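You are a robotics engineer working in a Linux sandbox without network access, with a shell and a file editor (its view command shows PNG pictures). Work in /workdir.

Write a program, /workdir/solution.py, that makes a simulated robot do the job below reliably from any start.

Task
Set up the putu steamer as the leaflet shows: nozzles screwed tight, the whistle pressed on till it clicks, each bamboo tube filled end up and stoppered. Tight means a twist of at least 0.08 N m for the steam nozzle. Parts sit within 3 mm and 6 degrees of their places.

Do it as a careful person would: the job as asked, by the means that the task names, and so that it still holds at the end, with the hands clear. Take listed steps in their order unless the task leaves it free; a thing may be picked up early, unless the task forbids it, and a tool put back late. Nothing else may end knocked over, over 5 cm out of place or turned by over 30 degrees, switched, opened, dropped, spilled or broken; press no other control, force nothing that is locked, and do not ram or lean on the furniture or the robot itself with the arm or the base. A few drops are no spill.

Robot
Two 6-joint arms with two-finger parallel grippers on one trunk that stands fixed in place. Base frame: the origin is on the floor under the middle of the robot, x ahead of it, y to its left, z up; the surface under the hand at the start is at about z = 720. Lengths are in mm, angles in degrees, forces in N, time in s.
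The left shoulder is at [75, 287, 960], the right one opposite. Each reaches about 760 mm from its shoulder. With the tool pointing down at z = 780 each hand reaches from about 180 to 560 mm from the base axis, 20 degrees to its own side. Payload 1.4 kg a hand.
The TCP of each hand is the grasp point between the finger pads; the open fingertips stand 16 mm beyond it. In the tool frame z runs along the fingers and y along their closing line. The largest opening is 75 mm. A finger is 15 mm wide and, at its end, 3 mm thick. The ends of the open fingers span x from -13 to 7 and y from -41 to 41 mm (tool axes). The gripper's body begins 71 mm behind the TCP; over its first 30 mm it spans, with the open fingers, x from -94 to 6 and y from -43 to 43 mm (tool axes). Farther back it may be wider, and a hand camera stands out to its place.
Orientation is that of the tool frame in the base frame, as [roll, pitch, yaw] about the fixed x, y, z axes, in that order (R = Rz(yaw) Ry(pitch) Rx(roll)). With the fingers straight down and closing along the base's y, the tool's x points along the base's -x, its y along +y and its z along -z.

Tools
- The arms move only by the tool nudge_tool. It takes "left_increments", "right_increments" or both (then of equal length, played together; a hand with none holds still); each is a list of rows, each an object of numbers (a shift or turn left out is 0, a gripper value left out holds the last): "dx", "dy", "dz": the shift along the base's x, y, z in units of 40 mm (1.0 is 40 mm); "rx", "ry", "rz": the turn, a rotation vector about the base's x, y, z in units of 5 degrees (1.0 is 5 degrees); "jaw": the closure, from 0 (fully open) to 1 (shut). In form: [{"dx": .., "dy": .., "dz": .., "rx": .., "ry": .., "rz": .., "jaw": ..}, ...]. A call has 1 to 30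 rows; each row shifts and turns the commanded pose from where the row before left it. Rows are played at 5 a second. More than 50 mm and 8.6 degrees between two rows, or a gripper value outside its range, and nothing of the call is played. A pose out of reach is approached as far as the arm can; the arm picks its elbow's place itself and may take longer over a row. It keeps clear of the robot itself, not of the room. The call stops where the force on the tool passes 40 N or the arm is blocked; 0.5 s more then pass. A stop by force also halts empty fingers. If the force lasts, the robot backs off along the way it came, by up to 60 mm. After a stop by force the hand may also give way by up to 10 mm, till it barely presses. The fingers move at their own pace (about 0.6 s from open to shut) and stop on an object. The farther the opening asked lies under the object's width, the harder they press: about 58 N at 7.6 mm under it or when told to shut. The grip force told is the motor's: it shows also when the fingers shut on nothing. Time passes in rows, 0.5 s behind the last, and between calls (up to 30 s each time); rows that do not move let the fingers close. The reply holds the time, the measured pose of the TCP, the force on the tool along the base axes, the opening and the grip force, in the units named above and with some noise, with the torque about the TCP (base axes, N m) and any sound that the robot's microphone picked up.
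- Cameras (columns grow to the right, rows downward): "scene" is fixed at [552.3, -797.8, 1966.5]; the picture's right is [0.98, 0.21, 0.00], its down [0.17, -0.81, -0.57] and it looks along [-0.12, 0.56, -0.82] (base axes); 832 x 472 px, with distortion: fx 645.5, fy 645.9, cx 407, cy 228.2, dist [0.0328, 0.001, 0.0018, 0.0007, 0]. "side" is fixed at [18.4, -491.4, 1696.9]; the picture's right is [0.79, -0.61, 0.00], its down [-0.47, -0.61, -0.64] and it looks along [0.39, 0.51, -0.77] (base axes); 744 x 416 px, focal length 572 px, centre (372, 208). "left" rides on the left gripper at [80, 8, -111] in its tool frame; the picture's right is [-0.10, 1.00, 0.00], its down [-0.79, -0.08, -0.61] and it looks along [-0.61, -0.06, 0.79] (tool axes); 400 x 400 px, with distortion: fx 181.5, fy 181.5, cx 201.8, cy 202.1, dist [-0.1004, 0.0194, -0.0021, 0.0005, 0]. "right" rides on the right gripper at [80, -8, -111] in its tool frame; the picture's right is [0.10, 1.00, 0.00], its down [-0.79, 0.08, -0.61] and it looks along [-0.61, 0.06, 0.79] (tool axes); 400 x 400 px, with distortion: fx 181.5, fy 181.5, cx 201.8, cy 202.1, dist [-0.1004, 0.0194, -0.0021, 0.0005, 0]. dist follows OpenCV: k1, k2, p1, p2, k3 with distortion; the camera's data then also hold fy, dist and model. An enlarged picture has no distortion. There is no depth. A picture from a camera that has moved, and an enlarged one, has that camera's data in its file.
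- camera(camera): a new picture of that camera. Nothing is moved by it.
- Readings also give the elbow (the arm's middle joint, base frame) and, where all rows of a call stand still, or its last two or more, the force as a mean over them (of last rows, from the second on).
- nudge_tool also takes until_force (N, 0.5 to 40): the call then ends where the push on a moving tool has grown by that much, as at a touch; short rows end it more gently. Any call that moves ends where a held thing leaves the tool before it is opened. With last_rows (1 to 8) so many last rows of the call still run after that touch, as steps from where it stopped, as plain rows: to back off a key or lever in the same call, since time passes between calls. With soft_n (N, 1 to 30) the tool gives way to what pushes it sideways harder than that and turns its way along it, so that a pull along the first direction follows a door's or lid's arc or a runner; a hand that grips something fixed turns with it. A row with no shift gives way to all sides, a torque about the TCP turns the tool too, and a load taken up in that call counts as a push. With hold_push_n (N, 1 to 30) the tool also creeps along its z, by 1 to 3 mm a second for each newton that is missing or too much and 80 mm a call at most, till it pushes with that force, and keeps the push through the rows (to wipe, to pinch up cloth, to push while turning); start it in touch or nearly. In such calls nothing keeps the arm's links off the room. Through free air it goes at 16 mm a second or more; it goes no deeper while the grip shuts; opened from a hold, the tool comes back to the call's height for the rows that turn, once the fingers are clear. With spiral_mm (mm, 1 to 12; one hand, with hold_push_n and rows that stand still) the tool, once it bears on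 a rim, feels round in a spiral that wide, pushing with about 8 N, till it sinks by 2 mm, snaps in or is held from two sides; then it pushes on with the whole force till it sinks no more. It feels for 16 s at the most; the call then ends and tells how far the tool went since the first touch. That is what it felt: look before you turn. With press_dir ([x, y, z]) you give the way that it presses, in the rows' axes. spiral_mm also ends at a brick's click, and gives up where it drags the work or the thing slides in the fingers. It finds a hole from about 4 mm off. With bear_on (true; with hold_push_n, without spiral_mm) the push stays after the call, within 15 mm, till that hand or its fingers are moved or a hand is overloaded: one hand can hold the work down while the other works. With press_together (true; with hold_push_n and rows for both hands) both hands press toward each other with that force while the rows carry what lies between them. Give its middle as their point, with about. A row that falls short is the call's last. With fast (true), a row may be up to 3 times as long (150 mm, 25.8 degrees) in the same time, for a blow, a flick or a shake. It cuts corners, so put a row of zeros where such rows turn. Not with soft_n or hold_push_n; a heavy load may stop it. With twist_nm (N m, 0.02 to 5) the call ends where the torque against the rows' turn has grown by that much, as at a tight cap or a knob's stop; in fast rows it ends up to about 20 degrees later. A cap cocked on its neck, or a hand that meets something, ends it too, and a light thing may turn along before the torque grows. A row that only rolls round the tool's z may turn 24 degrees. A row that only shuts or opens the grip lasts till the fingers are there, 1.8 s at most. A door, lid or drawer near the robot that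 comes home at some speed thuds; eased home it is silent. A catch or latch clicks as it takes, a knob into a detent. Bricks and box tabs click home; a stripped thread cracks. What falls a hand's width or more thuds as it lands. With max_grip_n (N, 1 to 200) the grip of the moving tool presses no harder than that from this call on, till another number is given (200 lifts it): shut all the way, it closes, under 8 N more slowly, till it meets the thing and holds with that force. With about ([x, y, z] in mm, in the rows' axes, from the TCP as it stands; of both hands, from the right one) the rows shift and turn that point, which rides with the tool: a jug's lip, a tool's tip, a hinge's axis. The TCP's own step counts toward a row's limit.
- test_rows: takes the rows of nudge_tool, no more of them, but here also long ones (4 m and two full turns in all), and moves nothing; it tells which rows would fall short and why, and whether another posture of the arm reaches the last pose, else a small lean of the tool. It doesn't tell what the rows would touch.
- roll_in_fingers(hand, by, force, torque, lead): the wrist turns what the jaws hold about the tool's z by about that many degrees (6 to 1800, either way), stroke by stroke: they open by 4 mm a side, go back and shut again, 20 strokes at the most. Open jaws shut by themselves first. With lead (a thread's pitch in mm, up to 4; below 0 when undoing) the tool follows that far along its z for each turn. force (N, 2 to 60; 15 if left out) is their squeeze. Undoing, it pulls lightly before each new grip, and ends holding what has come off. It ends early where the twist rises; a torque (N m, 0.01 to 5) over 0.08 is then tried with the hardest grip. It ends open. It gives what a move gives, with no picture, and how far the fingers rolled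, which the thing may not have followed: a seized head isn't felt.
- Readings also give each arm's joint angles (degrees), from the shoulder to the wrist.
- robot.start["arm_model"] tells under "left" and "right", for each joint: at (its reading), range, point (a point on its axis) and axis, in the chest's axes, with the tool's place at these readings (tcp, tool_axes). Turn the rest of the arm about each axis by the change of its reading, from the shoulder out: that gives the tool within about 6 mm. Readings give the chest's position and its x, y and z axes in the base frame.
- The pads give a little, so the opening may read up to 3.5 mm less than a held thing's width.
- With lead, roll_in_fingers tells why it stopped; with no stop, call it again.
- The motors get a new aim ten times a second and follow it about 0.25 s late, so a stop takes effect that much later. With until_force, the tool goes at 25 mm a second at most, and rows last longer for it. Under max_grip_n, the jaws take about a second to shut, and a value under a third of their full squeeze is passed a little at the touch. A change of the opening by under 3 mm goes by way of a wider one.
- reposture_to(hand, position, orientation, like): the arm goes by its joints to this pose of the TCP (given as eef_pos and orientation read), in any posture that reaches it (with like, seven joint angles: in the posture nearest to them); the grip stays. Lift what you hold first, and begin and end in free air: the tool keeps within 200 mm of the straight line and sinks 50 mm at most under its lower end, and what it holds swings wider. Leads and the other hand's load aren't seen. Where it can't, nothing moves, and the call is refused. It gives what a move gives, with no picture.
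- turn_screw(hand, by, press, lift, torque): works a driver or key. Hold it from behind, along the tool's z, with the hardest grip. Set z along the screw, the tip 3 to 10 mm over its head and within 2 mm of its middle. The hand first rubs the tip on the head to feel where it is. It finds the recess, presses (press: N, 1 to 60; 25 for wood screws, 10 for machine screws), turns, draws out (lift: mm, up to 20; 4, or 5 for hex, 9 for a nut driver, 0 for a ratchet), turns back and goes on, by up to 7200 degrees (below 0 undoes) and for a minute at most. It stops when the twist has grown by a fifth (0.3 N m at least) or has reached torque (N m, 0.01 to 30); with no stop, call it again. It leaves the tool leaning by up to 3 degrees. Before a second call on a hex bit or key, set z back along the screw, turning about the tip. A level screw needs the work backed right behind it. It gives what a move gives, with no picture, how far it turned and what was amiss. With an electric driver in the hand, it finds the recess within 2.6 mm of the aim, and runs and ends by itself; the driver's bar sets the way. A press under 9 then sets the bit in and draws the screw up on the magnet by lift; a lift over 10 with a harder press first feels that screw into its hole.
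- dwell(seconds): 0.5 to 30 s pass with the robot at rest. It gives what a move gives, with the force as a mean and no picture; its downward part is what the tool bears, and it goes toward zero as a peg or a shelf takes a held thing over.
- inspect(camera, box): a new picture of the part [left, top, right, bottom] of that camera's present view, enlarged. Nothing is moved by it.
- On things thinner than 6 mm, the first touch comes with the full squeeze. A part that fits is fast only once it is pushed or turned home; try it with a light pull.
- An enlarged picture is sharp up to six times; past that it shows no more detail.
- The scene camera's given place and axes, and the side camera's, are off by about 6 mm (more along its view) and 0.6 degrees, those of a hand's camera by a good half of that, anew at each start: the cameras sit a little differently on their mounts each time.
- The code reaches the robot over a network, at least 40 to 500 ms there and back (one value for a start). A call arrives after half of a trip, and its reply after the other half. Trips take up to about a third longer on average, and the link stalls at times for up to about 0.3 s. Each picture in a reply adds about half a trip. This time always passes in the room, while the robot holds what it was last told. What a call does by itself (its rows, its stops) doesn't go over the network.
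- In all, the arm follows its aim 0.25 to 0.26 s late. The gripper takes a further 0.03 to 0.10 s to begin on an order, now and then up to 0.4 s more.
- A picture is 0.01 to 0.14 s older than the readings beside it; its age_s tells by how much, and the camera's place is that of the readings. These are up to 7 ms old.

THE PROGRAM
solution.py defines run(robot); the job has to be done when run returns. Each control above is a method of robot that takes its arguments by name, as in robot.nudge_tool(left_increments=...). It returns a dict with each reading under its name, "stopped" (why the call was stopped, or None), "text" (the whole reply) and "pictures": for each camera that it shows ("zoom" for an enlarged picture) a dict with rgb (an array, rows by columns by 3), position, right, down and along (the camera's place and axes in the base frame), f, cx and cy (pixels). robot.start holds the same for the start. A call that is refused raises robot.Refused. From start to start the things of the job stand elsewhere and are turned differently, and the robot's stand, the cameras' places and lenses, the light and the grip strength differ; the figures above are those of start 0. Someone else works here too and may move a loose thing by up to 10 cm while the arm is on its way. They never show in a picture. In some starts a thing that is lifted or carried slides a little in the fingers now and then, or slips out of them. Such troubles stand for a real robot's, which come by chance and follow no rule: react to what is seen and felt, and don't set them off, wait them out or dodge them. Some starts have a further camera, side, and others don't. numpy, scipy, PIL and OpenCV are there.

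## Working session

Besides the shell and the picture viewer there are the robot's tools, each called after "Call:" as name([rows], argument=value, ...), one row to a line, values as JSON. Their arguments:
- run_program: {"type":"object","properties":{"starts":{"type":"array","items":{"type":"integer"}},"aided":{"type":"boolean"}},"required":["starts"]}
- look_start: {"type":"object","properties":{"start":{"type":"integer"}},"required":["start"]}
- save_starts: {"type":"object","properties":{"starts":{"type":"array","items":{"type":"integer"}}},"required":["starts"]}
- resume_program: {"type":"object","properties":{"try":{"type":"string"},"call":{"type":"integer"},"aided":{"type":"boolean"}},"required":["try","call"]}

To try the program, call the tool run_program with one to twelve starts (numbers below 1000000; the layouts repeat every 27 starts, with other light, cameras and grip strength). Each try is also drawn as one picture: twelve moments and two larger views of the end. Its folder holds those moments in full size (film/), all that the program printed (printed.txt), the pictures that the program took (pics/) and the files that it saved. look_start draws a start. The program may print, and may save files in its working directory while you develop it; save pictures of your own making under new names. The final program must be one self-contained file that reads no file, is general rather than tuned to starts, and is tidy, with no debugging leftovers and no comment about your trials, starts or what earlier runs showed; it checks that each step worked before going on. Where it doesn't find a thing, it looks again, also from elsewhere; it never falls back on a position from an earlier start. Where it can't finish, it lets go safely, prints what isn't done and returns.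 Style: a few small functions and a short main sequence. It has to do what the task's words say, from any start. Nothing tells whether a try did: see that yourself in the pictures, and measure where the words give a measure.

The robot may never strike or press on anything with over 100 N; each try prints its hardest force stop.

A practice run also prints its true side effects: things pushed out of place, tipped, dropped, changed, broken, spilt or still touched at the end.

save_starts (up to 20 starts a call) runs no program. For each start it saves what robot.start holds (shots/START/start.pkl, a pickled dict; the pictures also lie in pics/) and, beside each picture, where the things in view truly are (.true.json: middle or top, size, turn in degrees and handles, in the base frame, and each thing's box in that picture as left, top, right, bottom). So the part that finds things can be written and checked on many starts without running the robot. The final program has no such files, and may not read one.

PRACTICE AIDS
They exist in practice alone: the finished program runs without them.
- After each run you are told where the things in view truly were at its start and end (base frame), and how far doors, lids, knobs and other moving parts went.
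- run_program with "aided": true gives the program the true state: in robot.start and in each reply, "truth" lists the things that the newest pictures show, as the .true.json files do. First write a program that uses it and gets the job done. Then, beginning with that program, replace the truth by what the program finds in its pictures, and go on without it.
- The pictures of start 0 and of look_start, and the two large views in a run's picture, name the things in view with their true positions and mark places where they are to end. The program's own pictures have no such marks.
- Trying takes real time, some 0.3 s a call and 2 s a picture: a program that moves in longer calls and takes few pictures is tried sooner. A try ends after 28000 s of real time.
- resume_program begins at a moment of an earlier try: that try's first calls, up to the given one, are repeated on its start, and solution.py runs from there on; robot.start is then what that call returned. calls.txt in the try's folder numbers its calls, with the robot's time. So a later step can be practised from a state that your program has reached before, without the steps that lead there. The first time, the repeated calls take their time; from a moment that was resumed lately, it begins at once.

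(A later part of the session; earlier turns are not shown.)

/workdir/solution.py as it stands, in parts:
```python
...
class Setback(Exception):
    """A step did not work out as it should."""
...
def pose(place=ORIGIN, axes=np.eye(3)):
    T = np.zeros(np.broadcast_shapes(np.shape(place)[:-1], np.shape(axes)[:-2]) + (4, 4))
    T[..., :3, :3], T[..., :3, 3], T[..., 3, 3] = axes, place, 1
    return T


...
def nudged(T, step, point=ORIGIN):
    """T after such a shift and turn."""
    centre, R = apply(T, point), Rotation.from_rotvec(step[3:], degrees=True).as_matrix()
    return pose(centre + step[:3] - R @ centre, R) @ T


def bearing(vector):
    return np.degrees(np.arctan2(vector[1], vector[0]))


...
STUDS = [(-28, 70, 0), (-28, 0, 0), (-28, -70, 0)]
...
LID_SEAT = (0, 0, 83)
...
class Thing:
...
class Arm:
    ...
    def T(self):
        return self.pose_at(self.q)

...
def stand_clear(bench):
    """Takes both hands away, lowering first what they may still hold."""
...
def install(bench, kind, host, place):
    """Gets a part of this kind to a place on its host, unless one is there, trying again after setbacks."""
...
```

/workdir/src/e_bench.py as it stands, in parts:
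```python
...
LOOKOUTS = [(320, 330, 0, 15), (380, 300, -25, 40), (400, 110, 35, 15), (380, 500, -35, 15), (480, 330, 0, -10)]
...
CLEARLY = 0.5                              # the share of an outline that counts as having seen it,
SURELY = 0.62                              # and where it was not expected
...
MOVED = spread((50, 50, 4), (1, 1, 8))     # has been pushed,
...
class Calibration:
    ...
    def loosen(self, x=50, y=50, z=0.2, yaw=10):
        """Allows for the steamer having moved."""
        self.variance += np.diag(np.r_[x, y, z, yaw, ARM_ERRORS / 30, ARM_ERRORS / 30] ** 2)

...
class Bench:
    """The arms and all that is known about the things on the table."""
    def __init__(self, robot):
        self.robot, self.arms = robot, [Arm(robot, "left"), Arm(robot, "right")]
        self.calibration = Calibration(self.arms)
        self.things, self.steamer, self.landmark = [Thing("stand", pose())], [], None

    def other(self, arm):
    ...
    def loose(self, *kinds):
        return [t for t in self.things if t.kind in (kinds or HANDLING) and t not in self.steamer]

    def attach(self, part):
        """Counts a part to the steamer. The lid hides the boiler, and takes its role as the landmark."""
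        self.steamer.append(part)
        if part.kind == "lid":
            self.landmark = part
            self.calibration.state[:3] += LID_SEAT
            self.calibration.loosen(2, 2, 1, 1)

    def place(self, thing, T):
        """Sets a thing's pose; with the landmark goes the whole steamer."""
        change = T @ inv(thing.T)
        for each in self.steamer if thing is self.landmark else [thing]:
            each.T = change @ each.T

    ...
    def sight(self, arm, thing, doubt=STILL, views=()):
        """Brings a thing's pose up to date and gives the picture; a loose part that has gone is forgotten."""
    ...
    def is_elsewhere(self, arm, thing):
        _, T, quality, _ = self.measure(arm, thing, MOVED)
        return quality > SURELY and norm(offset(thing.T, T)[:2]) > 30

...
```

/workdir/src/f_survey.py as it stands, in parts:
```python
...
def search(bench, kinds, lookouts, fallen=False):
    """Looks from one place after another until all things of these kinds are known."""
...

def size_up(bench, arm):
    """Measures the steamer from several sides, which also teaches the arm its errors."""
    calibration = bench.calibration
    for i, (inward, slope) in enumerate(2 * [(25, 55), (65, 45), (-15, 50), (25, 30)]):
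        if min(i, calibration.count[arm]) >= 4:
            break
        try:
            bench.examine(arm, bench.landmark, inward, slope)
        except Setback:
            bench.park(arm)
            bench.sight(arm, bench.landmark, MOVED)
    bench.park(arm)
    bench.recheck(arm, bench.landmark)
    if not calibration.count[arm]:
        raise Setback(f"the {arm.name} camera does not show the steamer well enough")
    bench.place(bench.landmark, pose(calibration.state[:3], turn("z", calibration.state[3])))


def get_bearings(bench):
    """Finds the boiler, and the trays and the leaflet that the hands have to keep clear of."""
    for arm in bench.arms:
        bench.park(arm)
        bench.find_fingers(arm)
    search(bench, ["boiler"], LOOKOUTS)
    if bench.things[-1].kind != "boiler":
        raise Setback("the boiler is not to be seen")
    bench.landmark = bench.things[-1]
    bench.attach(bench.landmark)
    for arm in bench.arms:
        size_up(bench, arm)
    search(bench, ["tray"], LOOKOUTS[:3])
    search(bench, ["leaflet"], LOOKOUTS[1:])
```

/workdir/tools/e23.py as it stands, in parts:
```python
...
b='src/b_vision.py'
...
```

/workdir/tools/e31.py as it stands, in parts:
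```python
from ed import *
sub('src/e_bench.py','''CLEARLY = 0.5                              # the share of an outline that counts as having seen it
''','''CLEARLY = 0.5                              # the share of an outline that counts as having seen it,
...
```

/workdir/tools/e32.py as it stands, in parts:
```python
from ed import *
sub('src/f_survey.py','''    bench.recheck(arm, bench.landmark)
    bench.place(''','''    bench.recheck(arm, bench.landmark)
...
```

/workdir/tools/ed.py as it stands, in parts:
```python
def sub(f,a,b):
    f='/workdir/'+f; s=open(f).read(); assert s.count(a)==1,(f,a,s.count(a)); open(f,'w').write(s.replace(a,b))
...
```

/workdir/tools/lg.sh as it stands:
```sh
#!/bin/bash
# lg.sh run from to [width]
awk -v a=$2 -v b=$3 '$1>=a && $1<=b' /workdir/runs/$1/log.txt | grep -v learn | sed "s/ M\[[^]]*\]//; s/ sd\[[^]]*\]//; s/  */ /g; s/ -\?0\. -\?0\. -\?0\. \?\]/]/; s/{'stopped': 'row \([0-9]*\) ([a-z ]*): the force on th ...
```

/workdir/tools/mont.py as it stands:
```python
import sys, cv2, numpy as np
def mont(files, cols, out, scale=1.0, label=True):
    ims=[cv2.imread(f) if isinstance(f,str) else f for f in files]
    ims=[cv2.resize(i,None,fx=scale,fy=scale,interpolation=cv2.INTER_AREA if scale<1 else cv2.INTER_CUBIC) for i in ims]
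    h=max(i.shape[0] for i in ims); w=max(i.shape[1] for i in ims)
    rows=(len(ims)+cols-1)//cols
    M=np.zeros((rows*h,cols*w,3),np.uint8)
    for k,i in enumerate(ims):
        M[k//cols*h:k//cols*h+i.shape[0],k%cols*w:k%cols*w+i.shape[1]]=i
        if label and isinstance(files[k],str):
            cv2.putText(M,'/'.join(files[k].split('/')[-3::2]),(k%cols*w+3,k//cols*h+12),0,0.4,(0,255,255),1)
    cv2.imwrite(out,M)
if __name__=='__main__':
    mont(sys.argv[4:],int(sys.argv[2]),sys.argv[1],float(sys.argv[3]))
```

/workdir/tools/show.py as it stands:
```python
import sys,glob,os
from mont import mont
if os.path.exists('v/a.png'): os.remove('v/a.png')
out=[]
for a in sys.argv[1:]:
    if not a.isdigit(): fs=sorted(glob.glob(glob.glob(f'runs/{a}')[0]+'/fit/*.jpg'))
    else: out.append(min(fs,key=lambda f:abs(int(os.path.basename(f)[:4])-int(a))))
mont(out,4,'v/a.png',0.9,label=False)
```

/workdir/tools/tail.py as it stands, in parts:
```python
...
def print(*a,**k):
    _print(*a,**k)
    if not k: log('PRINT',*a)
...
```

Call:
run_program(starts=[129,130,131,132,133,134,135,136,137,138,139,140])

```text
start 129: the program ran to its end; ended at 1848 s after 1044 calls; force stops 0; side effects: none; picture: runs/032_start129/film.png
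truly, at the start (base frame, mm): putu boiler middle [568.0, -12.0, 760.0], turned -88.0 degrees; boiler lid middle [491.0, 381.0, 750.0], turned -82.0 degrees; bamboo tube middle [609.0, -188.0, 756.0], turned 63.0 degrees; wooden stopper middle [501.0, -177.0, 740.0], turned 170.0 degrees; bamboo tube middle [577.0, -284.0, 756.0], turned -90.0 degrees; wooden stopper middle [497.0, -284.0, 740.0], turned -90.0 degrees; bamboo tube middle [394.0, -374.0, 752.0], turned -12.0 degrees; wooden stopper middle [512.0, -385.0, 740.0], turned 179.0 degrees; steam nozzle middle [670.0, 302.0, 733.0], turned -12.0 degrees; steam nozzle middle [391.0, 75.0, 733.0], turned 32.0 degrees; steam nozzle middle [452.0, 191.0, 737.0], turned 109.0 degrees; steam whistle middle [675.0, -559.0, 738.0], turned -179.0 degrees; red bamboo tray middle [543.0, -316.0, 726.0], turned -90.0 degrees; red putu tray middle [497.0, 336.0, 726.0], turned -82.0 degrees
truly, at the end (base frame, mm): putu boiler middle [568.0, -12.0, 760.0], turned -89.0 degrees; boiler lid middle [568.0, -11.0, 818.0], turned -88.0 degrees; bamboo tube middle [540.0, 58.0, 835.0], turned 95.0 degrees; wooden stopper middle [541.0, 58.0, 875.0], turned -168.0 degrees; bamboo tube middle [542.0, -11.0, 835.0], turned -56.0 degrees; wooden stopper middle [541.0, -11.0, 875.0], turned -59.0 degrees; bamboo tube middle [544.0, -82.0, 835.0], turned 31.0 degrees; wooden stopper middle [544.0, -81.0, 875.0], turned -149.0 degrees; steam nozzle middle [538.0, 58.0, 816.0], turned -42.0 degrees; steam nozzle middle [540.0, -12.0, 816.0], turned -11.0 degrees; steam nozzle middle [542.0, -82.0, 816.0], turned 103.0 degrees; steam whistle middle [607.0, -96.0, 821.0], turned -138.0 degrees; red putu tray middle [497.0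, 336.0, 726.0], turned -82.0 degrees; red bamboo tray middle [543.0, -316.0, 726.0], turned -90.0 degrees
The steamer is set up.

start 130: the program ran to its end; ended at 1605 s after 972 calls; force stops 0; side effects: none; picture: runs/032_start130/film.png
truly, at the start (base frame, mm): putu boiler middle [382.0, -10.0, 760.0], turned 163.0 degrees; boiler lid middle [544.0, 357.0, 750.0], turned -90.0 degrees; bamboo tube middle [336.0, -158.0, 752.0], turned -116.0 degrees; wooden stopper middle [512.0, -181.0, 740.0], turned -95.0 degrees; bamboo tube middle [580.0, -305.0, 756.0], turned -40.0 degrees; wooden stopper middle [497.0, -284.0, 740.0], turned -90.0 degrees; bamboo tube middle [554.0, -388.0, 756.0], turned 111.0 degrees; wooden stopper middle [613.0, -440.0, 740.0], turned -157.0 degrees; steam nozzle middle [518.0, 159.0, 737.0], turned -135.0 degrees; steam nozzle middle [416.0, 175.0, 733.0], turned -144.0 degrees; steam nozzle middle [681.0, 271.0, 733.0], turned 68.0 degrees; steam whistle middle [371.0, -540.0, 738.0], turned -74.0 degrees; red bamboo tray middle [543.0, -316.0, 726.0], turned -90.0 degrees; red putu tray middle [544.0, 312.0, 726.0], turned -90.0 degrees
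truly, at the end (base frame, mm): putu boiler middle [382.0, -9.0, 760.0], turned 163.0 degrees; boiler lid middle [381.0, -10.0, 818.0], turned -17.0 degrees; bamboo tube middle [307.0, -16.0, 835.0], turned -64.0 degrees; wooden stopper middle [308.0, -16.0, 875.0], turned -22.0 degrees; bamboo tube middle [372.0, -36.0, 835.0], turned 31.0 degrees; wooden stopper middle [371.0, -36.0, 875.0], turned -49.0 degrees; bamboo tube middle [438.0, -56.0, 835.0], turned 143.0 degrees; wooden stopper middle [438.0, -57.0, 875.0], turned -104.0 degrees; steam nozzle middle [440.0, -57.0, 816.0], turned -120.0 degrees; steam nozzle middle [306.0, -16.0, 816.0], turned 139.0 degrees; steam nozzle middle [373.0, -36.0, 816.0], turned -8.0 degrees; steam whistle middle [474.0, -1.0, 821.0], turned -2.0 degrees; red bamboo tray middle [543.0, -316.0, 726.0], turned -90.0 degrees; red putu tray middle [544.0, 312.0, 726.0], turned -90.0 degrees
Trying again: the nozzle is not where it was.
The steamer is set up.

start 131: the program ran to its end; ended at 1419 s after 976 calls; force stops 0; side effects: none; picture: runs/032_start131/film.png
truly, at the start (base frame, mm): putu boiler middle [419.0, 95.0, 760.0], turned 178.0 degrees; boiler lid middle [543.0, 449.0, 750.0], turned -90.0 degrees; bamboo tube middle [340.0, -121.0, 752.0], turned 147.0 degrees; wooden stopper middle [400.0, -12.0, 736.0], turned -92.0 degrees; bamboo tube middle [577.0, -184.0, 756.0], turned -90.0 degrees; wooden stopper middle [497.0, -184.0, 740.0], turned -90.0 degrees; bamboo tube middle [482.0, -325.0, 756.0], turned 106.0 degrees; wooden stopper middle [497.0, -262.0, 740.0], turned -90.0 degrees; steam nozzle middle [590.0, 275.0, 737.0], turned 138.0 degrees; steam nozzle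 middle [536.0, 256.0, 737.0], turned 30.0 degrees; steam nozzle middle [382.0, 251.0, 733.0], turned -122.0 degrees; steam whistle middle [556.0, -352.0, 742.0], turned 40.0 degrees; red bamboo tray middle [543.0, -216.0, 726.0], turned -90.0 degrees; red putu tray middle [543.0, 404.0, 726.0], turned -90.0 degrees
truly, at the end (base frame, mm): putu boiler middle [419.0, 96.0, 760.0], turned 178.0 degrees; boiler lid middle [419.0, 96.0, 818.0], turned 177.0 degrees; bamboo tube middle [491.0, 122.0, 835.0], turned 125.0 degrees; wooden stopper middle [491.0, 123.0, 875.0], turned -85.0 degrees; bamboo tube middle [421.0, 125.0, 835.0], turned -32.0 degrees; wooden stopper middle [422.0, 125.0, 875.0], turned -23.0 degrees; bamboo tube middle [352.0, 128.0, 835.0], turned -146.0 degrees; wooden stopper middle [352.0, 127.0, 875.0], turned 19.0 degrees; steam nozzle middle [420.0, 124.0, 816.0], turned 126.0 degrees; steam nozzle middle [350.0, 127.0, 816.0], turned -91.0 degrees; steam nozzle middle [490.0, 121.0, 816.0], turned -133.0 degrees; steam whistle middle [331.0, 64.0, 821.0], turned 71.0 degrees; red putu tray middle [543.0, 404.0, 726.0], turned -90.0 degrees; red bamboo tray middle [543.0, -216.0, 726.0], turned -90.0 degrees
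The steamer is set up.

start 132: the program ran to its end; ended at 1853 s after 1039 calls; force stops 0; side effects: none; picture: runs/032_start132/film.png
truly, at the start (base frame, mm): putu boiler middle [516.0, 44.0, 760.0], turned -90.0 degrees; boiler lid middle [493.0, 399.0, 750.0], turned -90.0 degrees; bamboo tube middle [318.0, -130.0, 752.0], turned 116.0 degrees; wooden stopper middle [447.0, -156.0, 740.0], turned -90.0 degrees; bamboo tube middle [527.0, -234.0, 756.0], turned -90.0 degrees; wooden stopper middle [466.0, -237.0, 740.0], turned -64.0 degrees; bamboo tube middle [527.0, -312.0, 756.0], turned -90.0 degrees; wooden stopper middle [510.0, -390.0, 740.0], turned -161.0 degrees; steam nozzle middle [280.0, 247.0, 733.0], turned -72.0 degrees; steam nozzle middle [617.0, 369.0, 733.0], turned -143.0 degrees; steam nozzle middle [411.0, 137.0, 733.0], turned 81.0 degrees; steam whistle middle [688.0, -264.0, 738.0], turned -103.0 degrees; red bamboo tray middle [493.0, -266.0, 726.0], turned -90.0 degrees; red putu tray middle [493.0, 354.0, 726.0], turned -90.0 degrees
truly, at the end (base frame, mm): putu boiler middle [516.0, 44.0, 760.0], turned -90.0 degrees; boiler lid middle [516.0, 45.0, 818.0], turned -90.0 degrees; bamboo tube middle [489.0, 115.0, 835.0], turned 85.0 degrees; wooden stopper middle [490.0, 115.0, 875.0], turned -60.0 degrees; bamboo tube middle [489.0, 45.0, 835.0], turned -72.0 degrees; wooden stopper middle [489.0, 44.0, 875.0], turned -33.0 degrees; bamboo tube middle [490.0, -25.0, 835.0], turned -49.0 degrees; wooden stopper middle [489.0, -26.0, 875.0], turned -119.0 degrees; steam nozzle middle [488.0, -25.0, 816.0], turned -178.0 degrees; steam nozzle middle [487.0, 115.0, 816.0], turned -170.0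 degrees; steam nozzle middle [488.0, 45.0, 816.0], turned 63.0 degrees; steam whistle middle [552.0, -41.0, 821.0], turned -115.0 degrees; red putu tray middle [493.0, 354.0, 726.0], turned -90.0 degrees; red bamboo tray middle [493.0, -266.0, 726.0], turned -90.0 degrees
Trying again: the tube is not where it was.
The steamer is set up.

start 133: the program ran to its end; ended at 1989 s after 1096 calls; force stops 0; side effects: none; picture: runs/032_start133/film.png
truly, at the start (base frame, mm): putu boiler middle [566.0, -6.0, 760.0], turned -90.0 degrees; boiler lid middle [551.0, 348.0, 750.0], turned -89.0 degrees; bamboo tube middle [406.0, -178.0, 752.0], turned 143.0 degrees; wooden stopper middle [497.0, -206.0, 740.0], turned -90.0 degrees; bamboo tube middle [577.0, -284.0, 756.0], turned -90.0 degrees; wooden stopper middle [497.0, -284.0, 740.0], turned -90.0 degrees; bamboo tube middle [570.0, -383.0, 756.0], turned -45.0 degrees; wooden stopper middle [497.0, -362.0, 740.0], turned -90.0 degrees; steam nozzle middle [414.0, 144.0, 733.0], turned 130.0 degrees; steam nozzle middle [755.0, 232.0, 733.0], turned 145.0 degrees; steam nozzle middle [455.0, 11.0, 733.0], turned -155.0 degrees; steam whistle middle [371.0, -303.0, 738.0], turned -129.0 degrees; red bamboo tray middle [543.0, -316.0, 726.0], turned -90.0 degrees; red putu tray middle [552.0, 303.0, 726.0], turned -89.0 degrees
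truly, at the end (base frame, mm): putu boiler middle [563.0, -4.0, 760.0], turned -91.0 degrees; boiler lid middle [564.0, -4.0, 818.0], turned -91.0 degrees; bamboo tube middle [538.0, 68.0, 835.0], turned 160.0 degrees; wooden stopper middle [538.0, 68.0, 875.0], turned -51.0 degrees; bamboo tube middle [537.0, -3.0, 835.0], turned -51.0 degrees; wooden stopper middle [537.0, -3.0, 875.0], turned -51.0 degrees; bamboo tube middle [535.0, -74.0, 835.0], turned -6.0 degrees; wooden stopper middle [535.0, -74.0, 875.0], turned -53.0 degrees; steam nozzle middle [537.0, 66.0, 816.0], turned 121.0 degrees; steam nozzle middle [534.0, -73.0, 816.0], turned 133.0 degrees; steam nozzle middle [536.0, -3.0, 816.0], turned -165.0 degrees; steam whistle middle [598.0, -91.0, 821.0], turned -153.0 degrees; red bamboo tray middle [543.0, -316.0, 726.0], turned -90.0 degrees; red putu tray middle [552.0, 303.0, 726.0], turned -89.0 degrees
The steamer is set up.

start 134: the program ran to its end; ended at 79 s after 33 calls; force stops 0; side effects: none; picture: runs/032_start134/film.png
truly, at the start (base frame, mm): putu boiler middle [571.0, 50.0, 760.0], turned -92.0 degrees; boiler lid middle [539.0, 439.0, 750.0], turned -83.0 degrees; bamboo tube middle [571.0, -121.0, 756.0], turned -121.0 degrees; wooden stopper middle [492.0, -119.0, 740.0], turned 10.0 degrees; bamboo tube middle [584.0, -196.0, 756.0], turned 94.0 degrees; wooden stopper middle [497.0, -234.0, 740.0], turned -90.0 degrees; bamboo tube middle [547.0, -393.0, 756.0], turned 141.0 degrees; wooden stopper middle [487.0, -325.0, 740.0], turned 135.0 degrees; steam nozzle middle [403.0, 104.0, 733.0], turned -107.0 degrees; steam nozzle middle [405.0, 164.0, 733.0], turned 66.0 degrees; steam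 nozzle middle [382.0, -10.0, 733.0], turned 144.0 degrees; steam whistle middle [312.0, -215.0, 738.0], turned 3.0 degrees; red bamboo tray middle [543.0, -266.0, 726.0], turned -90.0 degrees; red putu tray middle [545.0, 395.0, 726.0], turned -83.0 degrees
truly, at the end (base frame, mm): putu boiler middle [485.0, 34.0, 760.0], turned -92.0 degrees; boiler lid middle [539.0, 439.0, 750.0], turned -83.0 degrees; bamboo tube middle [571.0, -121.0, 756.0], turned -121.0 degrees; wooden stopper middle [492.0, -119.0, 740.0], turned 10.0 degrees; bamboo tube middle [584.0, -196.0, 756.0], turned 94.0 degrees; wooden stopper middle [497.0, -234.0, 740.0], turned -90.0 degrees; bamboo tube middle [547.0, -393.0, 756.0], turned 141.0 degrees; wooden stopper middle [487.0, -325.0, 740.0], turned 135.0 degrees; steam nozzle middle [403.0, 104.0, 733.0], turned -107.0 degrees; steam nozzle middle [405.0, 164.0, 733.0], turned 66.0 degrees; steam nozzle middle [382.0, -10.0, 733.0], turned 144.0 degrees; steam whistle middle [312.0, -215.0, 738.0], turned 3.0 degrees; red putu tray middle [545.0, 395.0, 726.0], turned -83.0 degrees; red bamboo tray middle [543.0, -266.0, 726.0], turned -90.0 degrees
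Stopping: the boiler is not where it was.
Not put on: lid, nozzle, nozzle, nozzle, whistle, tube, tube, tube, stopper, stopper, stopper

start 135: the program ran to its end; ended at 1560 s after 970 calls; force stops 0; side effects: none; picture: runs/032_start135/film.png
truly, at the start (base frame, mm): putu boiler middle [517.0, 102.0, 760.0], turned -87.0 degrees; boiler lid middle [505.0, 453.0, 750.0], turned -91.0 degrees; bamboo tube middle [360.0, -133.0, 752.0], turned 104.0 degrees; wooden stopper middle [447.0, -106.0, 740.0], turned -90.0 degrees; bamboo tube middle [527.0, -184.0, 756.0], turned -90.0 degrees; wooden stopper middle [461.0, -176.0, 740.0], turned 160.0 degrees; bamboo tube middle [527.0, -262.0, 756.0], turned -90.0 degrees; wooden stopper middle [499.0, -315.0, 740.0], turned 89.0 degrees; steam nozzle middle [413.0, 128.0, 733.0], turned 148.0 degrees; steam nozzle middle [355.0, 94.0, 733.0], turned 73.0 degrees; steam nozzle middle [308.0, 294.0, 733.0], turned -99.0 degrees; steam whistle middle [553.0, -311.0, 742.0], turned -53.0 degrees; red putu tray middle [505.0, 408.0, 726.0], turned -91.0 degrees
truly, at the end (base frame, mm): putu boiler middle [516.0, 103.0, 760.0], turned -87.0 degrees; boiler lid middle [516.0, 104.0, 818.0], turned -87.0 degrees; bamboo tube middle [485.0, 172.0, 835.0], turned 97.0 degrees; wooden stopper middle [486.0, 173.0, 875.0], turned -47.0 degrees; bamboo tube middle [489.0, 103.0, 835.0], turned -37.0 degrees; wooden stopper middle [490.0, 103.0, 875.0], turned -166.0 degrees; bamboo tube middle [493.0, 33.0, 835.0], turned -46.0 degrees; wooden stopper middle [493.0, 33.0, 875.0], turned 124.0 degrees; steam nozzle middle [488.0, 102.0, 816.0], turned 131.0 degrees; steam nozzle middle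 [492.0, 32.0, 816.0], turned 91.0 degrees; steam nozzle middle [484.0, 172.0, 816.0], turned 176.0 degrees; steam whistle middle [557.0, 20.0, 821.0], turned -63.0 degrees; red putu tray middle [505.0, 408.0, 726.0], turned -91.0 degrees; red bamboo tray middle [493.0, -216.0, 726.0], turned -90.0 degrees
The steamer is set up.

start 136: the program ran to its end; ended at 2085 s after 1086 calls; force stops 0; side effects: none; picture: runs/032_start136/film.png
truly, at the start (base frame, mm): putu boiler middle [521.0, -2.0, 760.0], turned -88.0 degrees; boiler lid middle [508.0, 357.0, 750.0], turned -88.0 degrees; bamboo tube middle [520.0, -212.0, 756.0], turned -88.0 degrees; wooden stopper middle [440.0, -214.0, 740.0], turned -88.0 degrees; bamboo tube middle [523.0, -289.0, 756.0], turned -88.0 degrees; wooden stopper middle [443.0, -292.0, 740.0], turned -88.0 degrees; bamboo tube middle [525.0, -367.0, 756.0], turned -88.0 degrees; wooden stopper middle [552.0, -447.0, 740.0], turned 2.0 degrees; steam nozzle middle [552.0, 175.0, 737.0], turned 5.0 degrees; steam nozzle middle [318.0, 206.0, 733.0], turned -49.0 degrees; steam nozzle middle [410.0, -25.0, 733.0], turned 105.0 degrees; steam whistle middle [457.0, -443.0, 742.0], turned -71.0 degrees; red bamboo tray middle [490.0, -323.0, 726.0], turned -88.0 degrees; red putu tray middle [510.0, 312.0, 726.0], turned -88.0 degrees
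truly, at the end (base frame, mm): putu boiler middle [522.0, -2.0, 760.0], turned -88.0 degrees; boiler lid middle [522.0, -2.0, 818.0], turned -88.0 degrees; bamboo tube middle [493.0, 68.0, 835.0], turned -56.0 degrees; wooden stopper middle [493.0, 67.0, 875.0], turned -58.0 degrees; bamboo tube middle [495.0, -4.0, 835.0], turned -64.0 degrees; wooden stopper middle [494.0, -5.0, 875.0], turned -57.0 degrees; bamboo tube middle [497.0, -73.0, 835.0], turned -44.0 degrees; wooden stopper middle [497.0, -74.0, 875.0], turned 52.0 degrees; steam nozzle middle [494.0, -3.0, 816.0], turned 20.0 degrees; steam nozzle middle [491.0, 67.0, 816.0], turned -38.0 degrees; steam nozzle middle [496.0, -73.0, 816.0], turned 100.0 degrees; steam whistle middle [561.0, -87.0, 821.0], turned -32.0 degrees; red bamboo tray middle [490.0, -323.0, 726.0], turned -88.0 degrees; red putu tray middle [510.0, 312.0, 726.0], turned -88.0 degrees
Trying again: the tube is not where it was.
The steamer is set up.

start 137: the program ran to its end; ended at 1410 s after 994 calls; force stops 0; side effects: none; picture: runs/032_start137/film.png
truly, at the start (base frame, mm): putu boiler middle [521.0, -8.0, 760.0], turned -89.0 degrees; boiler lid middle [399.0, 381.0, 750.0], turned -75.0 degrees; bamboo tube middle [360.0, -166.0, 752.0], turned 65.0 degrees; wooden stopper middle [447.0, -206.0, 740.0], turned -90.0 degrees; bamboo tube middle [527.0, -284.0, 756.0], turned -90.0 degrees; wooden stopper middle [454.0, -268.0, 740.0], turned 56.0 degrees; bamboo tube middle [430.0, -440.0, 756.0], turned -64.0 degrees; wooden stopper middle [499.0, -544.0, 736.0], turned 177.0 degrees; steam nozzle middle [394.0, 96.0, 733.0], turned 64.0 degrees; steam nozzle middle [392.0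, -15.0, 733.0], turned -136.0 degrees; steam nozzle middle [332.0, -54.0, 733.0], turned 102.0 degrees; steam whistle middle [364.0, -316.0, 738.0], turned -90.0 degrees; red putu tray middle [411.0, 338.0, 726.0], turned -75.0 degrees; red bamboo tray middle [493.0, -316.0, 726.0], turned -90.0 degrees
truly, at the end (base frame, mm): putu boiler middle [522.0, -8.0, 760.0], turned -89.0 degrees; boiler lid middle [522.0, -7.0, 818.0], turned -89.0 degrees; bamboo tube middle [494.0, 62.0, 835.0], turned 87.0 degrees; wooden stopper middle [495.0, 62.0, 875.0], turned -58.0 degrees; bamboo tube middle [495.0, -8.0, 835.0], turned -57.0 degrees; wooden stopper middle [495.0, -8.0, 875.0], turned 89.0 degrees; bamboo tube middle [497.0, -77.0, 835.0], turned -26.0 degrees; wooden stopper middle [496.0, -77.0, 875.0], turned -130.0 degrees; steam nozzle middle [493.0, 62.0, 816.0], turned 77.0 degrees; steam nozzle middle [494.0, -8.0, 816.0], turned -144.0 degrees; steam nozzle middle [496.0, -78.0, 816.0], turned 73.0 degrees; steam whistle middle [560.0, -92.0, 821.0], turned -61.0 degrees; red putu tray middle [411.0, 338.0, 726.0], turned -75.0 degrees; red bamboo tray middle [493.0, -316.0, 726.0], turned -90.0 degrees
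The steamer is set up.

start 138: the program ran to its end; ended at 1423 s after 1001 calls; force stops 0; side effects: none; picture: runs/032_start138/film.png
truly, at the start (base frame, mm): putu boiler middle [564.0, 101.0, 760.0], turned -94.0 degrees; boiler lid middle [494.0, 470.0, 750.0], turned -102.0 degrees; bamboo tube middle [574.0, -99.0, 756.0], turned -95.0 degrees; wooden stopper middle [493.0, -68.0, 740.0], turned 47.0 degrees; bamboo tube middle [567.0, -177.0, 756.0], turned -95.0 degrees; wooden stopper middle [502.0, -174.0, 740.0], turned 132.0 degrees; bamboo tube middle [516.0, -330.0, 756.0], turned -68.0 degrees; wooden stopper middle [447.0, -448.0, 736.0], turned 151.0 degrees; steam nozzle middle [428.0, 150.0, 733.0], turned -147.0 degrees; steam nozzle middle [726.0, 345.0, 733.0], turned -87.0 degrees; steam nozzle middle [437.0, 90.0, 733.0], turned 169.0 degrees; steam whistle middle [572.0, -338.0, 742.0], turned 41.0 degrees; red bamboo tray middle [530.0, -206.0, 726.0], turned -95.0 degrees; red putu tray middle [485.0, 426.0, 726.0], turned -102.0 degrees
truly, at the end (base frame, mm): putu boiler middle [563.0, 102.0, 760.0], turned -94.0 degrees; boiler lid middle [564.0, 102.0, 818.0], turned -94.0 degrees; bamboo tube middle [542.0, 173.0, 835.0], turned -77.0 degrees; wooden stopper middle [543.0, 173.0, 875.0], turned 35.0 degrees; bamboo tube middle [538.0, 104.0, 835.0], turned -59.0 degrees; wooden stopper middle [539.0, 104.0, 875.0], turned 171.0 degrees; bamboo tube middle [533.0, 35.0, 835.0], turned -19.0 degrees; wooden stopper middle [534.0, 35.0, 875.0], turned -143.0 degrees; steam nozzle middle [541.0, 173.0, 816.0], turned -138.0 degrees; steam nozzle middle [532.0, 34.0, 816.0], turned -101.0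 degrees; steam nozzle middle [536.0, 103.0, 816.0], turned 176.0 degrees; steam whistle middle [595.0, 13.0, 821.0], turned 1.0 degrees; red putu tray middle [485.0, 426.0, 726.0], turned -102.0 degrees; red bamboo tray middle [530.0, -206.0, 726.0], turned -95.0 degrees
The steamer is set up.

start 139: the program ran to its end; ended at 1431 s after 1018 calls; force stops 0; side effects: none; picture: runs/032_start139/film.png
truly, at the start (base frame, mm): putu boiler middle [523.0, -59.0, 760.0], turned -97.0 degrees; boiler lid middle [499.0, 216.0, 750.0], turned -99.0 degrees; bamboo tube middle [316.0, -209.0, 752.0], turned -57.0 degrees; wooden stopper middle [430.0, -254.0, 740.0], turned -7.0 degrees; bamboo tube middle [527.0, -334.0, 756.0], turned -90.0 degrees; wooden stopper middle [614.0, -341.0, 736.0], turned -162.0 degrees; bamboo tube middle [527.0, -412.0, 756.0], turned -90.0 degrees; wooden stopper middle [700.0, -387.0, 736.0], turned -164.0 degrees; steam nozzle middle [306.0, 125.0, 733.0], turned -24.0 degrees; steam nozzle middle [337.0, 200.0, 733.0], turned 49.0 degrees; steam nozzle middle [408.0, 9.0, 733.0], turned -96.0 degrees; steam whistle middle [565.0, -524.0, 742.0], turned -42.0 degrees; red bamboo tray middle [493.0, -366.0, 726.0], turned -90.0 degrees; red putu tray middle [493.0, 254.0, 726.0], turned -90.0 degrees
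truly, at the end (base frame, mm): putu boiler middle [527.0, -58.0, 760.0], turned -96.0 degrees; boiler lid middle [526.0, -58.0, 818.0], turned -96.0 degrees; bamboo tube middle [506.0, 15.0, 835.0], turned -109.0 degrees; wooden stopper middle [506.0, 14.0, 875.0], turned 26.0 degrees; bamboo tube middle [499.0, -55.0, 835.0], turned -54.0 degrees; wooden stopper middle [498.0, -56.0, 875.0], turned -128.0 degrees; bamboo tube middle [493.0, -125.0, 835.0], turned -53.0 degrees; wooden stopper middle [494.0, -124.0, 875.0], turned -131.0 degrees; steam nozzle middle [491.0, -125.0, 816.0], turned -116.0 degrees; steam nozzle middle [505.0, 15.0, 816.0], turned 75.0 degrees; steam nozzle middle [498.0, -55.0, 816.0], turned -100.0 degrees; steam whistle middle [554.0, -147.0, 821.0], turned -9.0 degrees; red bamboo tray middle [493.0, -366.0, 726.0], turned -90.0 degrees; red putu tray middle [493.0, 254.0, 726.0], turned -90.0 degrees
The steamer is set up.

start 140: the program ran to its end; ended at 1511 s after 1008 calls; force stops 0; side effects: none; picture: runs/032_start140/film.png
truly, at the start (base frame, mm): putu boiler middle [614.0, -3.0, 760.0], turned -95.0 degrees; boiler lid middle [608.0, 357.0, 750.0], turned -88.0 degrees; bamboo tube middle [484.0, -136.0, 752.0], turned 159.0 degrees; wooden stopper middle [557.0, -183.0, 740.0], turned 53.0 degrees; bamboo tube middle [627.0, -284.0, 756.0], turned -90.0 degrees; wooden stopper middle [566.0, -265.0, 740.0], turned 26.0 degrees; bamboo tube middle [479.0, -536.0, 752.0], turned 124.0 degrees; wooden stopper middle [635.0, -439.0, 740.0], turned 127.0 degrees; steam nozzle middle [429.0, 226.0, 733.0], turned -139.0 degrees; steam nozzle middle [464.0, 101.0, 733.0], turned -1.0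 degrees; steam nozzle middle [484.0, 231.0, 733.0], turned 32.0 degrees; steam whistle middle [558.0, -412.0, 742.0], turned 53.0 degrees; red bamboo tray middle [593.0, -316.0, 726.0], turned -90.0 degrees; red putu tray middle [609.0, 312.0, 726.0], turned -88.0 degrees
truly, at the end (base frame, mm): putu boiler middle [615.0, -3.0, 760.0], turned -94.0 degrees; boiler lid middle [615.0, -3.0, 818.0], turned -94.0 degrees; bamboo tube middle [594.0, 70.0, 835.0], turned 179.0 degrees; wooden stopper middle [595.0, 70.0, 875.0], turned 80.0 degrees; bamboo tube middle [589.0, -1.0, 835.0], turned -53.0 degrees; wooden stopper middle [588.0, -1.0, 875.0], turned 51.0 degrees; bamboo tube middle [583.0, -70.0, 835.0], turned -178.0 degrees; wooden stopper middle [584.0, -70.0, 875.0], turned 172.0 degrees; steam nozzle middle [587.0, -1.0, 816.0], turned -159.0 degrees; steam nozzle middle [582.0, -71.0, 816.0], turned -42.0 degrees; steam nozzle middle [593.0, 69.0, 816.0], turned 18.0 degrees; steam whistle middle [645.0, -92.0, 821.0], turned 77.0 degrees; red bamboo tray middle [593.0, -316.0, 726.0], turned -90.0 degrees; red putu tray middle [609.0, 312.0, 726.0], turned -88.0 degrees
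The steamer is set up.
```

```bash
cd /workdir; tools/lg.sh 032_start134 14 40 140; python tools/show.py '032*134' 16 26 27 30 31 32 33; ls runs/032_start134/fit
```

```text
16 see boiler q0.78 at[563.3 43. 716. ] tilt2.4 d[ 1.2 -2. -1.2 -1.6 1.8 -1. ]
17 see boiler q0.55 at[704.6 448.5 721.4] tilt2.0 d[-0.9 0.7 0.2 -1.8 0.8 -0.9]
18 see boiler q0.56 at[317.5 676.9 748.5] tilt3.2 d[ 2.2 2.8 -2.7 2.4 2.1 0.5]
19 see boiler q0.54 at[943.1 510.6 694.6] tilt1.3 d[-1.6 -3.3 -0.7 -0.1 1.3 1.8]
19 SEEN l bo0.78(-1) bo0.56(-1)
24 see boiler q0.80 at[562.2 48.1 697.8] tilt4.7 d[-0.4 -0.3 -0.1 0.9 4.6 -0.1]
25 see boiler q0.60 at[ 945.8 -661.9 748. ] tilt1.0 d[ 0.7 -0.7 3.1 -1. 0.1 0.2]
26 see boiler q0.36 at[ 684.9 -174. 690.4] tilt1.6 d[ 2.9 1.6 -2.7 1.4 0.7 2. ]
27 see boiler q0.55 at[ 692.2 -658.1 795.1] tilt7.8 d[ 23.1 -10.2 47.4 -4.9 -6.1 0.1]
27 SEEN r bo0.80(-1)
28 mv l n18 [ 183. -261.2 -155.8 -3.4 -14.4 -25.1] -> [501.8 65.9 842.2] F[-0.7 0.1 0.2] w3.6 
29 see boiler q0.40 at[606.4 28.4 713.6] tilt3.7 d[ 43.6 -18.8 15.9 -0.3 3.7 2.6]
30 see boiler q0.30 at[ 610. -113. 726.3] tilt2.0 d[ 43.8 -161.7 28.7 1.6 -1.2 13.1]
31 mv l n18 [-182.1 264.1 157.9 3.4 14.2 25.4] -> [ 322.5 333.4 1000.2] F[0.5 0.1 0.3] w3.6 
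32 see boiler q0.53 at[471.4 33.5 727.3] tilt6.0 d[-98.2 -13.5 29.5 -0.8 -5.9 2.7]
33 see boiler q0.55 at[471.9 32.1 726. ] tilt5.5 d[-97.4 -14.9 28.2 -0.8 -5.4 2.8]
33 PRINT Stopping: the boiler is not where it was.
33 PRINT Not put on: lid, nozzle, nozzle, nozzle, whistle, tube, tube, tube, stopper, stopper, stopper
33 END cpu 35.888097195
0004_fingers.jpg
0008_fingers.jpg
0016_boiler.jpg
0017_boiler.jpg
0018_boiler.jpg
0019_boiler.jpg
0024_boiler.jpg
0025_boiler.jpg
0026_boiler.jpg
0027_boiler.jpg
0029_boiler.jpg
0030_boiler.jpg
0032_boiler.jpg
0033_boiler.jpg
```

View /workdir/v/a.png

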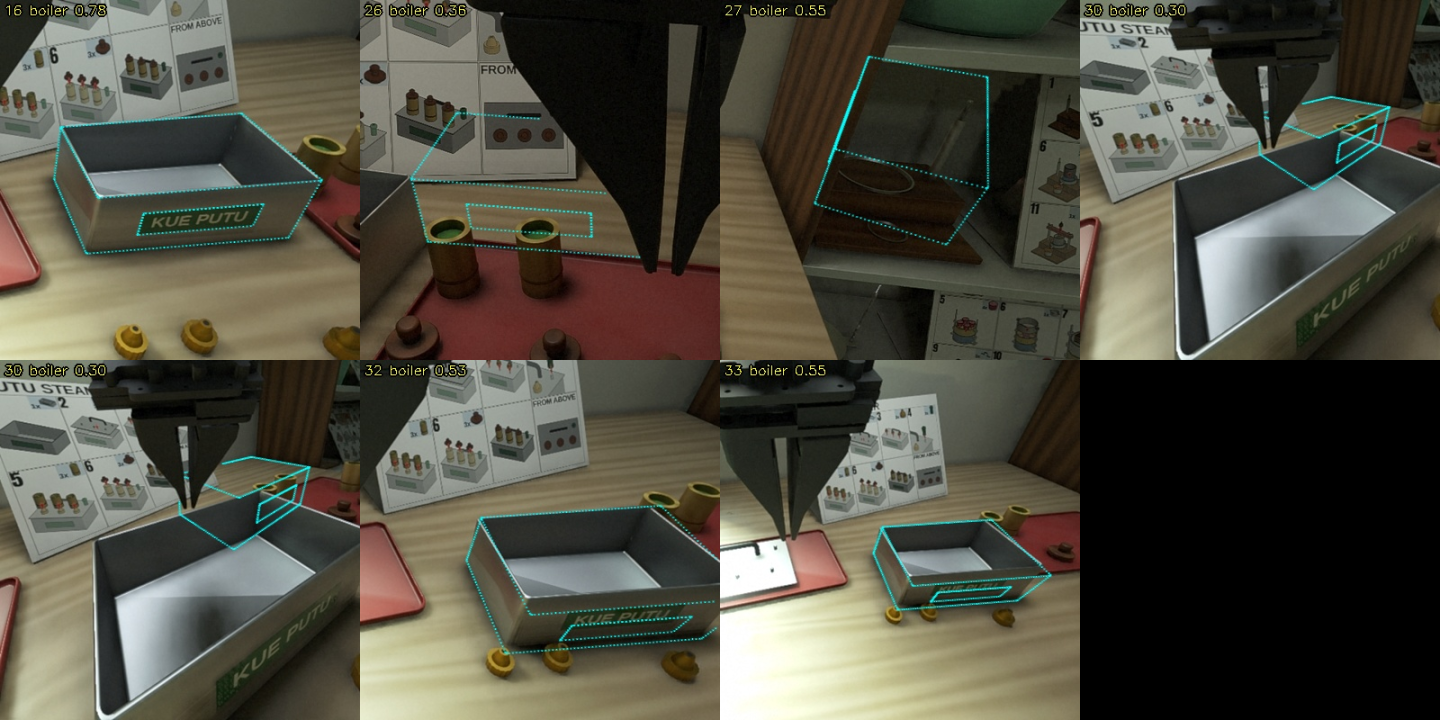

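```bash
cd /workdir; awk '/PLAN lid/{p=1} p&&/see boiler/{print FILENAME,$0; p=0; nextfile}' runs/032*/log.txt | sed "s/ sd\[[^]]*\]//; s/  */ /g; s/runs.032_//; s/.log.txt//"; cat > tools/e33.py <<'E'
from ed import *
sub('src/e_bench.py','''        self.things, self.steamer, self.landmark = [Thing("stand", pose())], [], None
''','''        self.landmark = Thing("boiler", pose())
        self.things, self.steamer = [Thing("stand", pose())], [self.landmark]
''')
sub('src/e_bench.py','return quality > SURELY and norm','return quality > CLEARLY and norm')
sub('src/f_survey.py','''def size_up(bench, arm):
''','''def find_steamer(bench):
    """Searches for the steamer, at first and whenever it has been moved."""
    landmark, others = bench.landmark, [t for t in bench.things if t not in bench.steamer]
    bench.things = others.copy()
    with suppress(Setback):
        search(bench, [landmark.kind], LOOKOUTS, fallen=landmark.kind == "lid")
    found, bench.things = bench.loose(landmark.kind), others + bench.steamer
    if not found:
        raise Setback(f"the {landmark.kind} is not to be seen")
    bench.place(landmark, found[0].levelled)
    bench.calibration.state[[0, 1, 3]] = *landmark.T[:2, 3], bearing(landmark.T[:3, 0])
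    bench.calibration.loosen()


def size_up(bench, arm):
''')
sub('src/f_survey.py','''            bench.sight(arm, bench.landmark, MOVED)
''','''            find_steamer(bench)
''')
sub('src/f_survey.py','''    search(bench, ["boiler"], LOOKOUTS)
    if bench.things[-1].kind != "boiler":
        raise Setback("the boiler is not to be seen")
    bench.landmark = bench.things[-1]
    bench.attach(bench.landmark)
''','''    find_steamer(bench)
''')
E
PYTHONPATH=tools python tools/e33.py; cat > tools/x_moved.py <<'E'

def experiment(robot):
    global find_steamer
    bench=Bench(robot); fs=find_steamer; n=[0]
    def shift(x,y,a=0):
        bench.place(bench.landmark,nudged(bench.landmark.T,np.r_[x,y,0,0,0,a])); bench.calibration.state[[0,1,3]]+=(x,y,a); print('SHIFT',x,y,a)
    def f(b):
        fs(b); print('FOUND',b.landmark.kind,b.landmark.T[:3,3]); n[0]+=1
        if n[0]==1: shift(88,20)
    find_steamer=f
    get_bearings(bench); print('BOILER',bench.landmark.T[:3,3])
    shift(-45,40)
    lid=install(bench,'lid',bench.steamer[0],LID_SEAT); print('LID',lid.T[:3,3])
    install(bench,'nozzle',lid,STUDS[0])
    shift(-50,70,8)
    install(bench,'nozzle',lid,STUDS[1]); print('LID',lid.T[:3,3])
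    stand_clear(bench)
E
OMP_NUM_THREADS=1 tools/build.sh 2>&1 | tail -1 | cut -c1-200; cat src/*.py tools/tail.py tools/x_moved.py > solution.py
```

```text
start129 192 see boiler q0.72 at[567.4 -12.5 717.6] tilt0.8 d[-3.6 -0.3 -2.5 -0.7 0.5 -0. ]
start130 191 see boiler q0.76 at[381. -12.7 718.5] tilt0.8 d[-2. -3.2 -1.7 0.7 0.4 0.4]
start131 191 see boiler q0.84 at[415.7 95.6 716.6] tilt0.9 d[-3.3 -1.1 -3.4 -0.2 0.9 0.5]
start132 195 see boiler q0.73 at[517. 45.3 719.2] tilt0.4 d[-3.3 0.6 -0.9 -0.3 0.2 0. ]
start133 200 see boiler q0.68 at[565.1 -5.2 718.6] tilt0.4 d[-3.1 -0. -1.4 -0.3 0.3 -0.2]
start135 168 see boiler q0.66 at[515.3 101.5 715.5] tilt0.7 d[-2.1 -0.6 -4.5 -0.5 0.6 -0. ]
start136 164 see boiler q0.75 at[520.1 -3.4 717.2] tilt0.7 d[-2.4 -0.8 -2.9 -0.7 0.1 0. ]
start137 161 see boiler q0.80 at[520.5 -6.5 718.5] tilt0.5 d[-2. 0.9 -1.5 -0.5 -0. 0.1]
start138 223 see boiler q0.72 at[560.3 100.9 716.5] tilt1.4 d[-4.8 -1.3 -3.4 -1. 1. 0.1]
start139 193 see boiler q0.73 at[520.7 -59.9 716.9] tilt1.1 d[-4.1 -2. -3.2 -0.4 1. 0.1]
start140 190 see boiler q0.77 at[610.3 -1.7 716.9] tilt1.2 d[-5. -0.5 -3. -1. 0.7 -0. ]
['453 PRINT Trying again: the nozzle does not sit in its place.', '466 PRINT Stopping: a nozzle could not be put on.', '466 PRINT Not put on: nozzle, nozzle, nozzle, whistle, tube, tube, tube, stopper
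```

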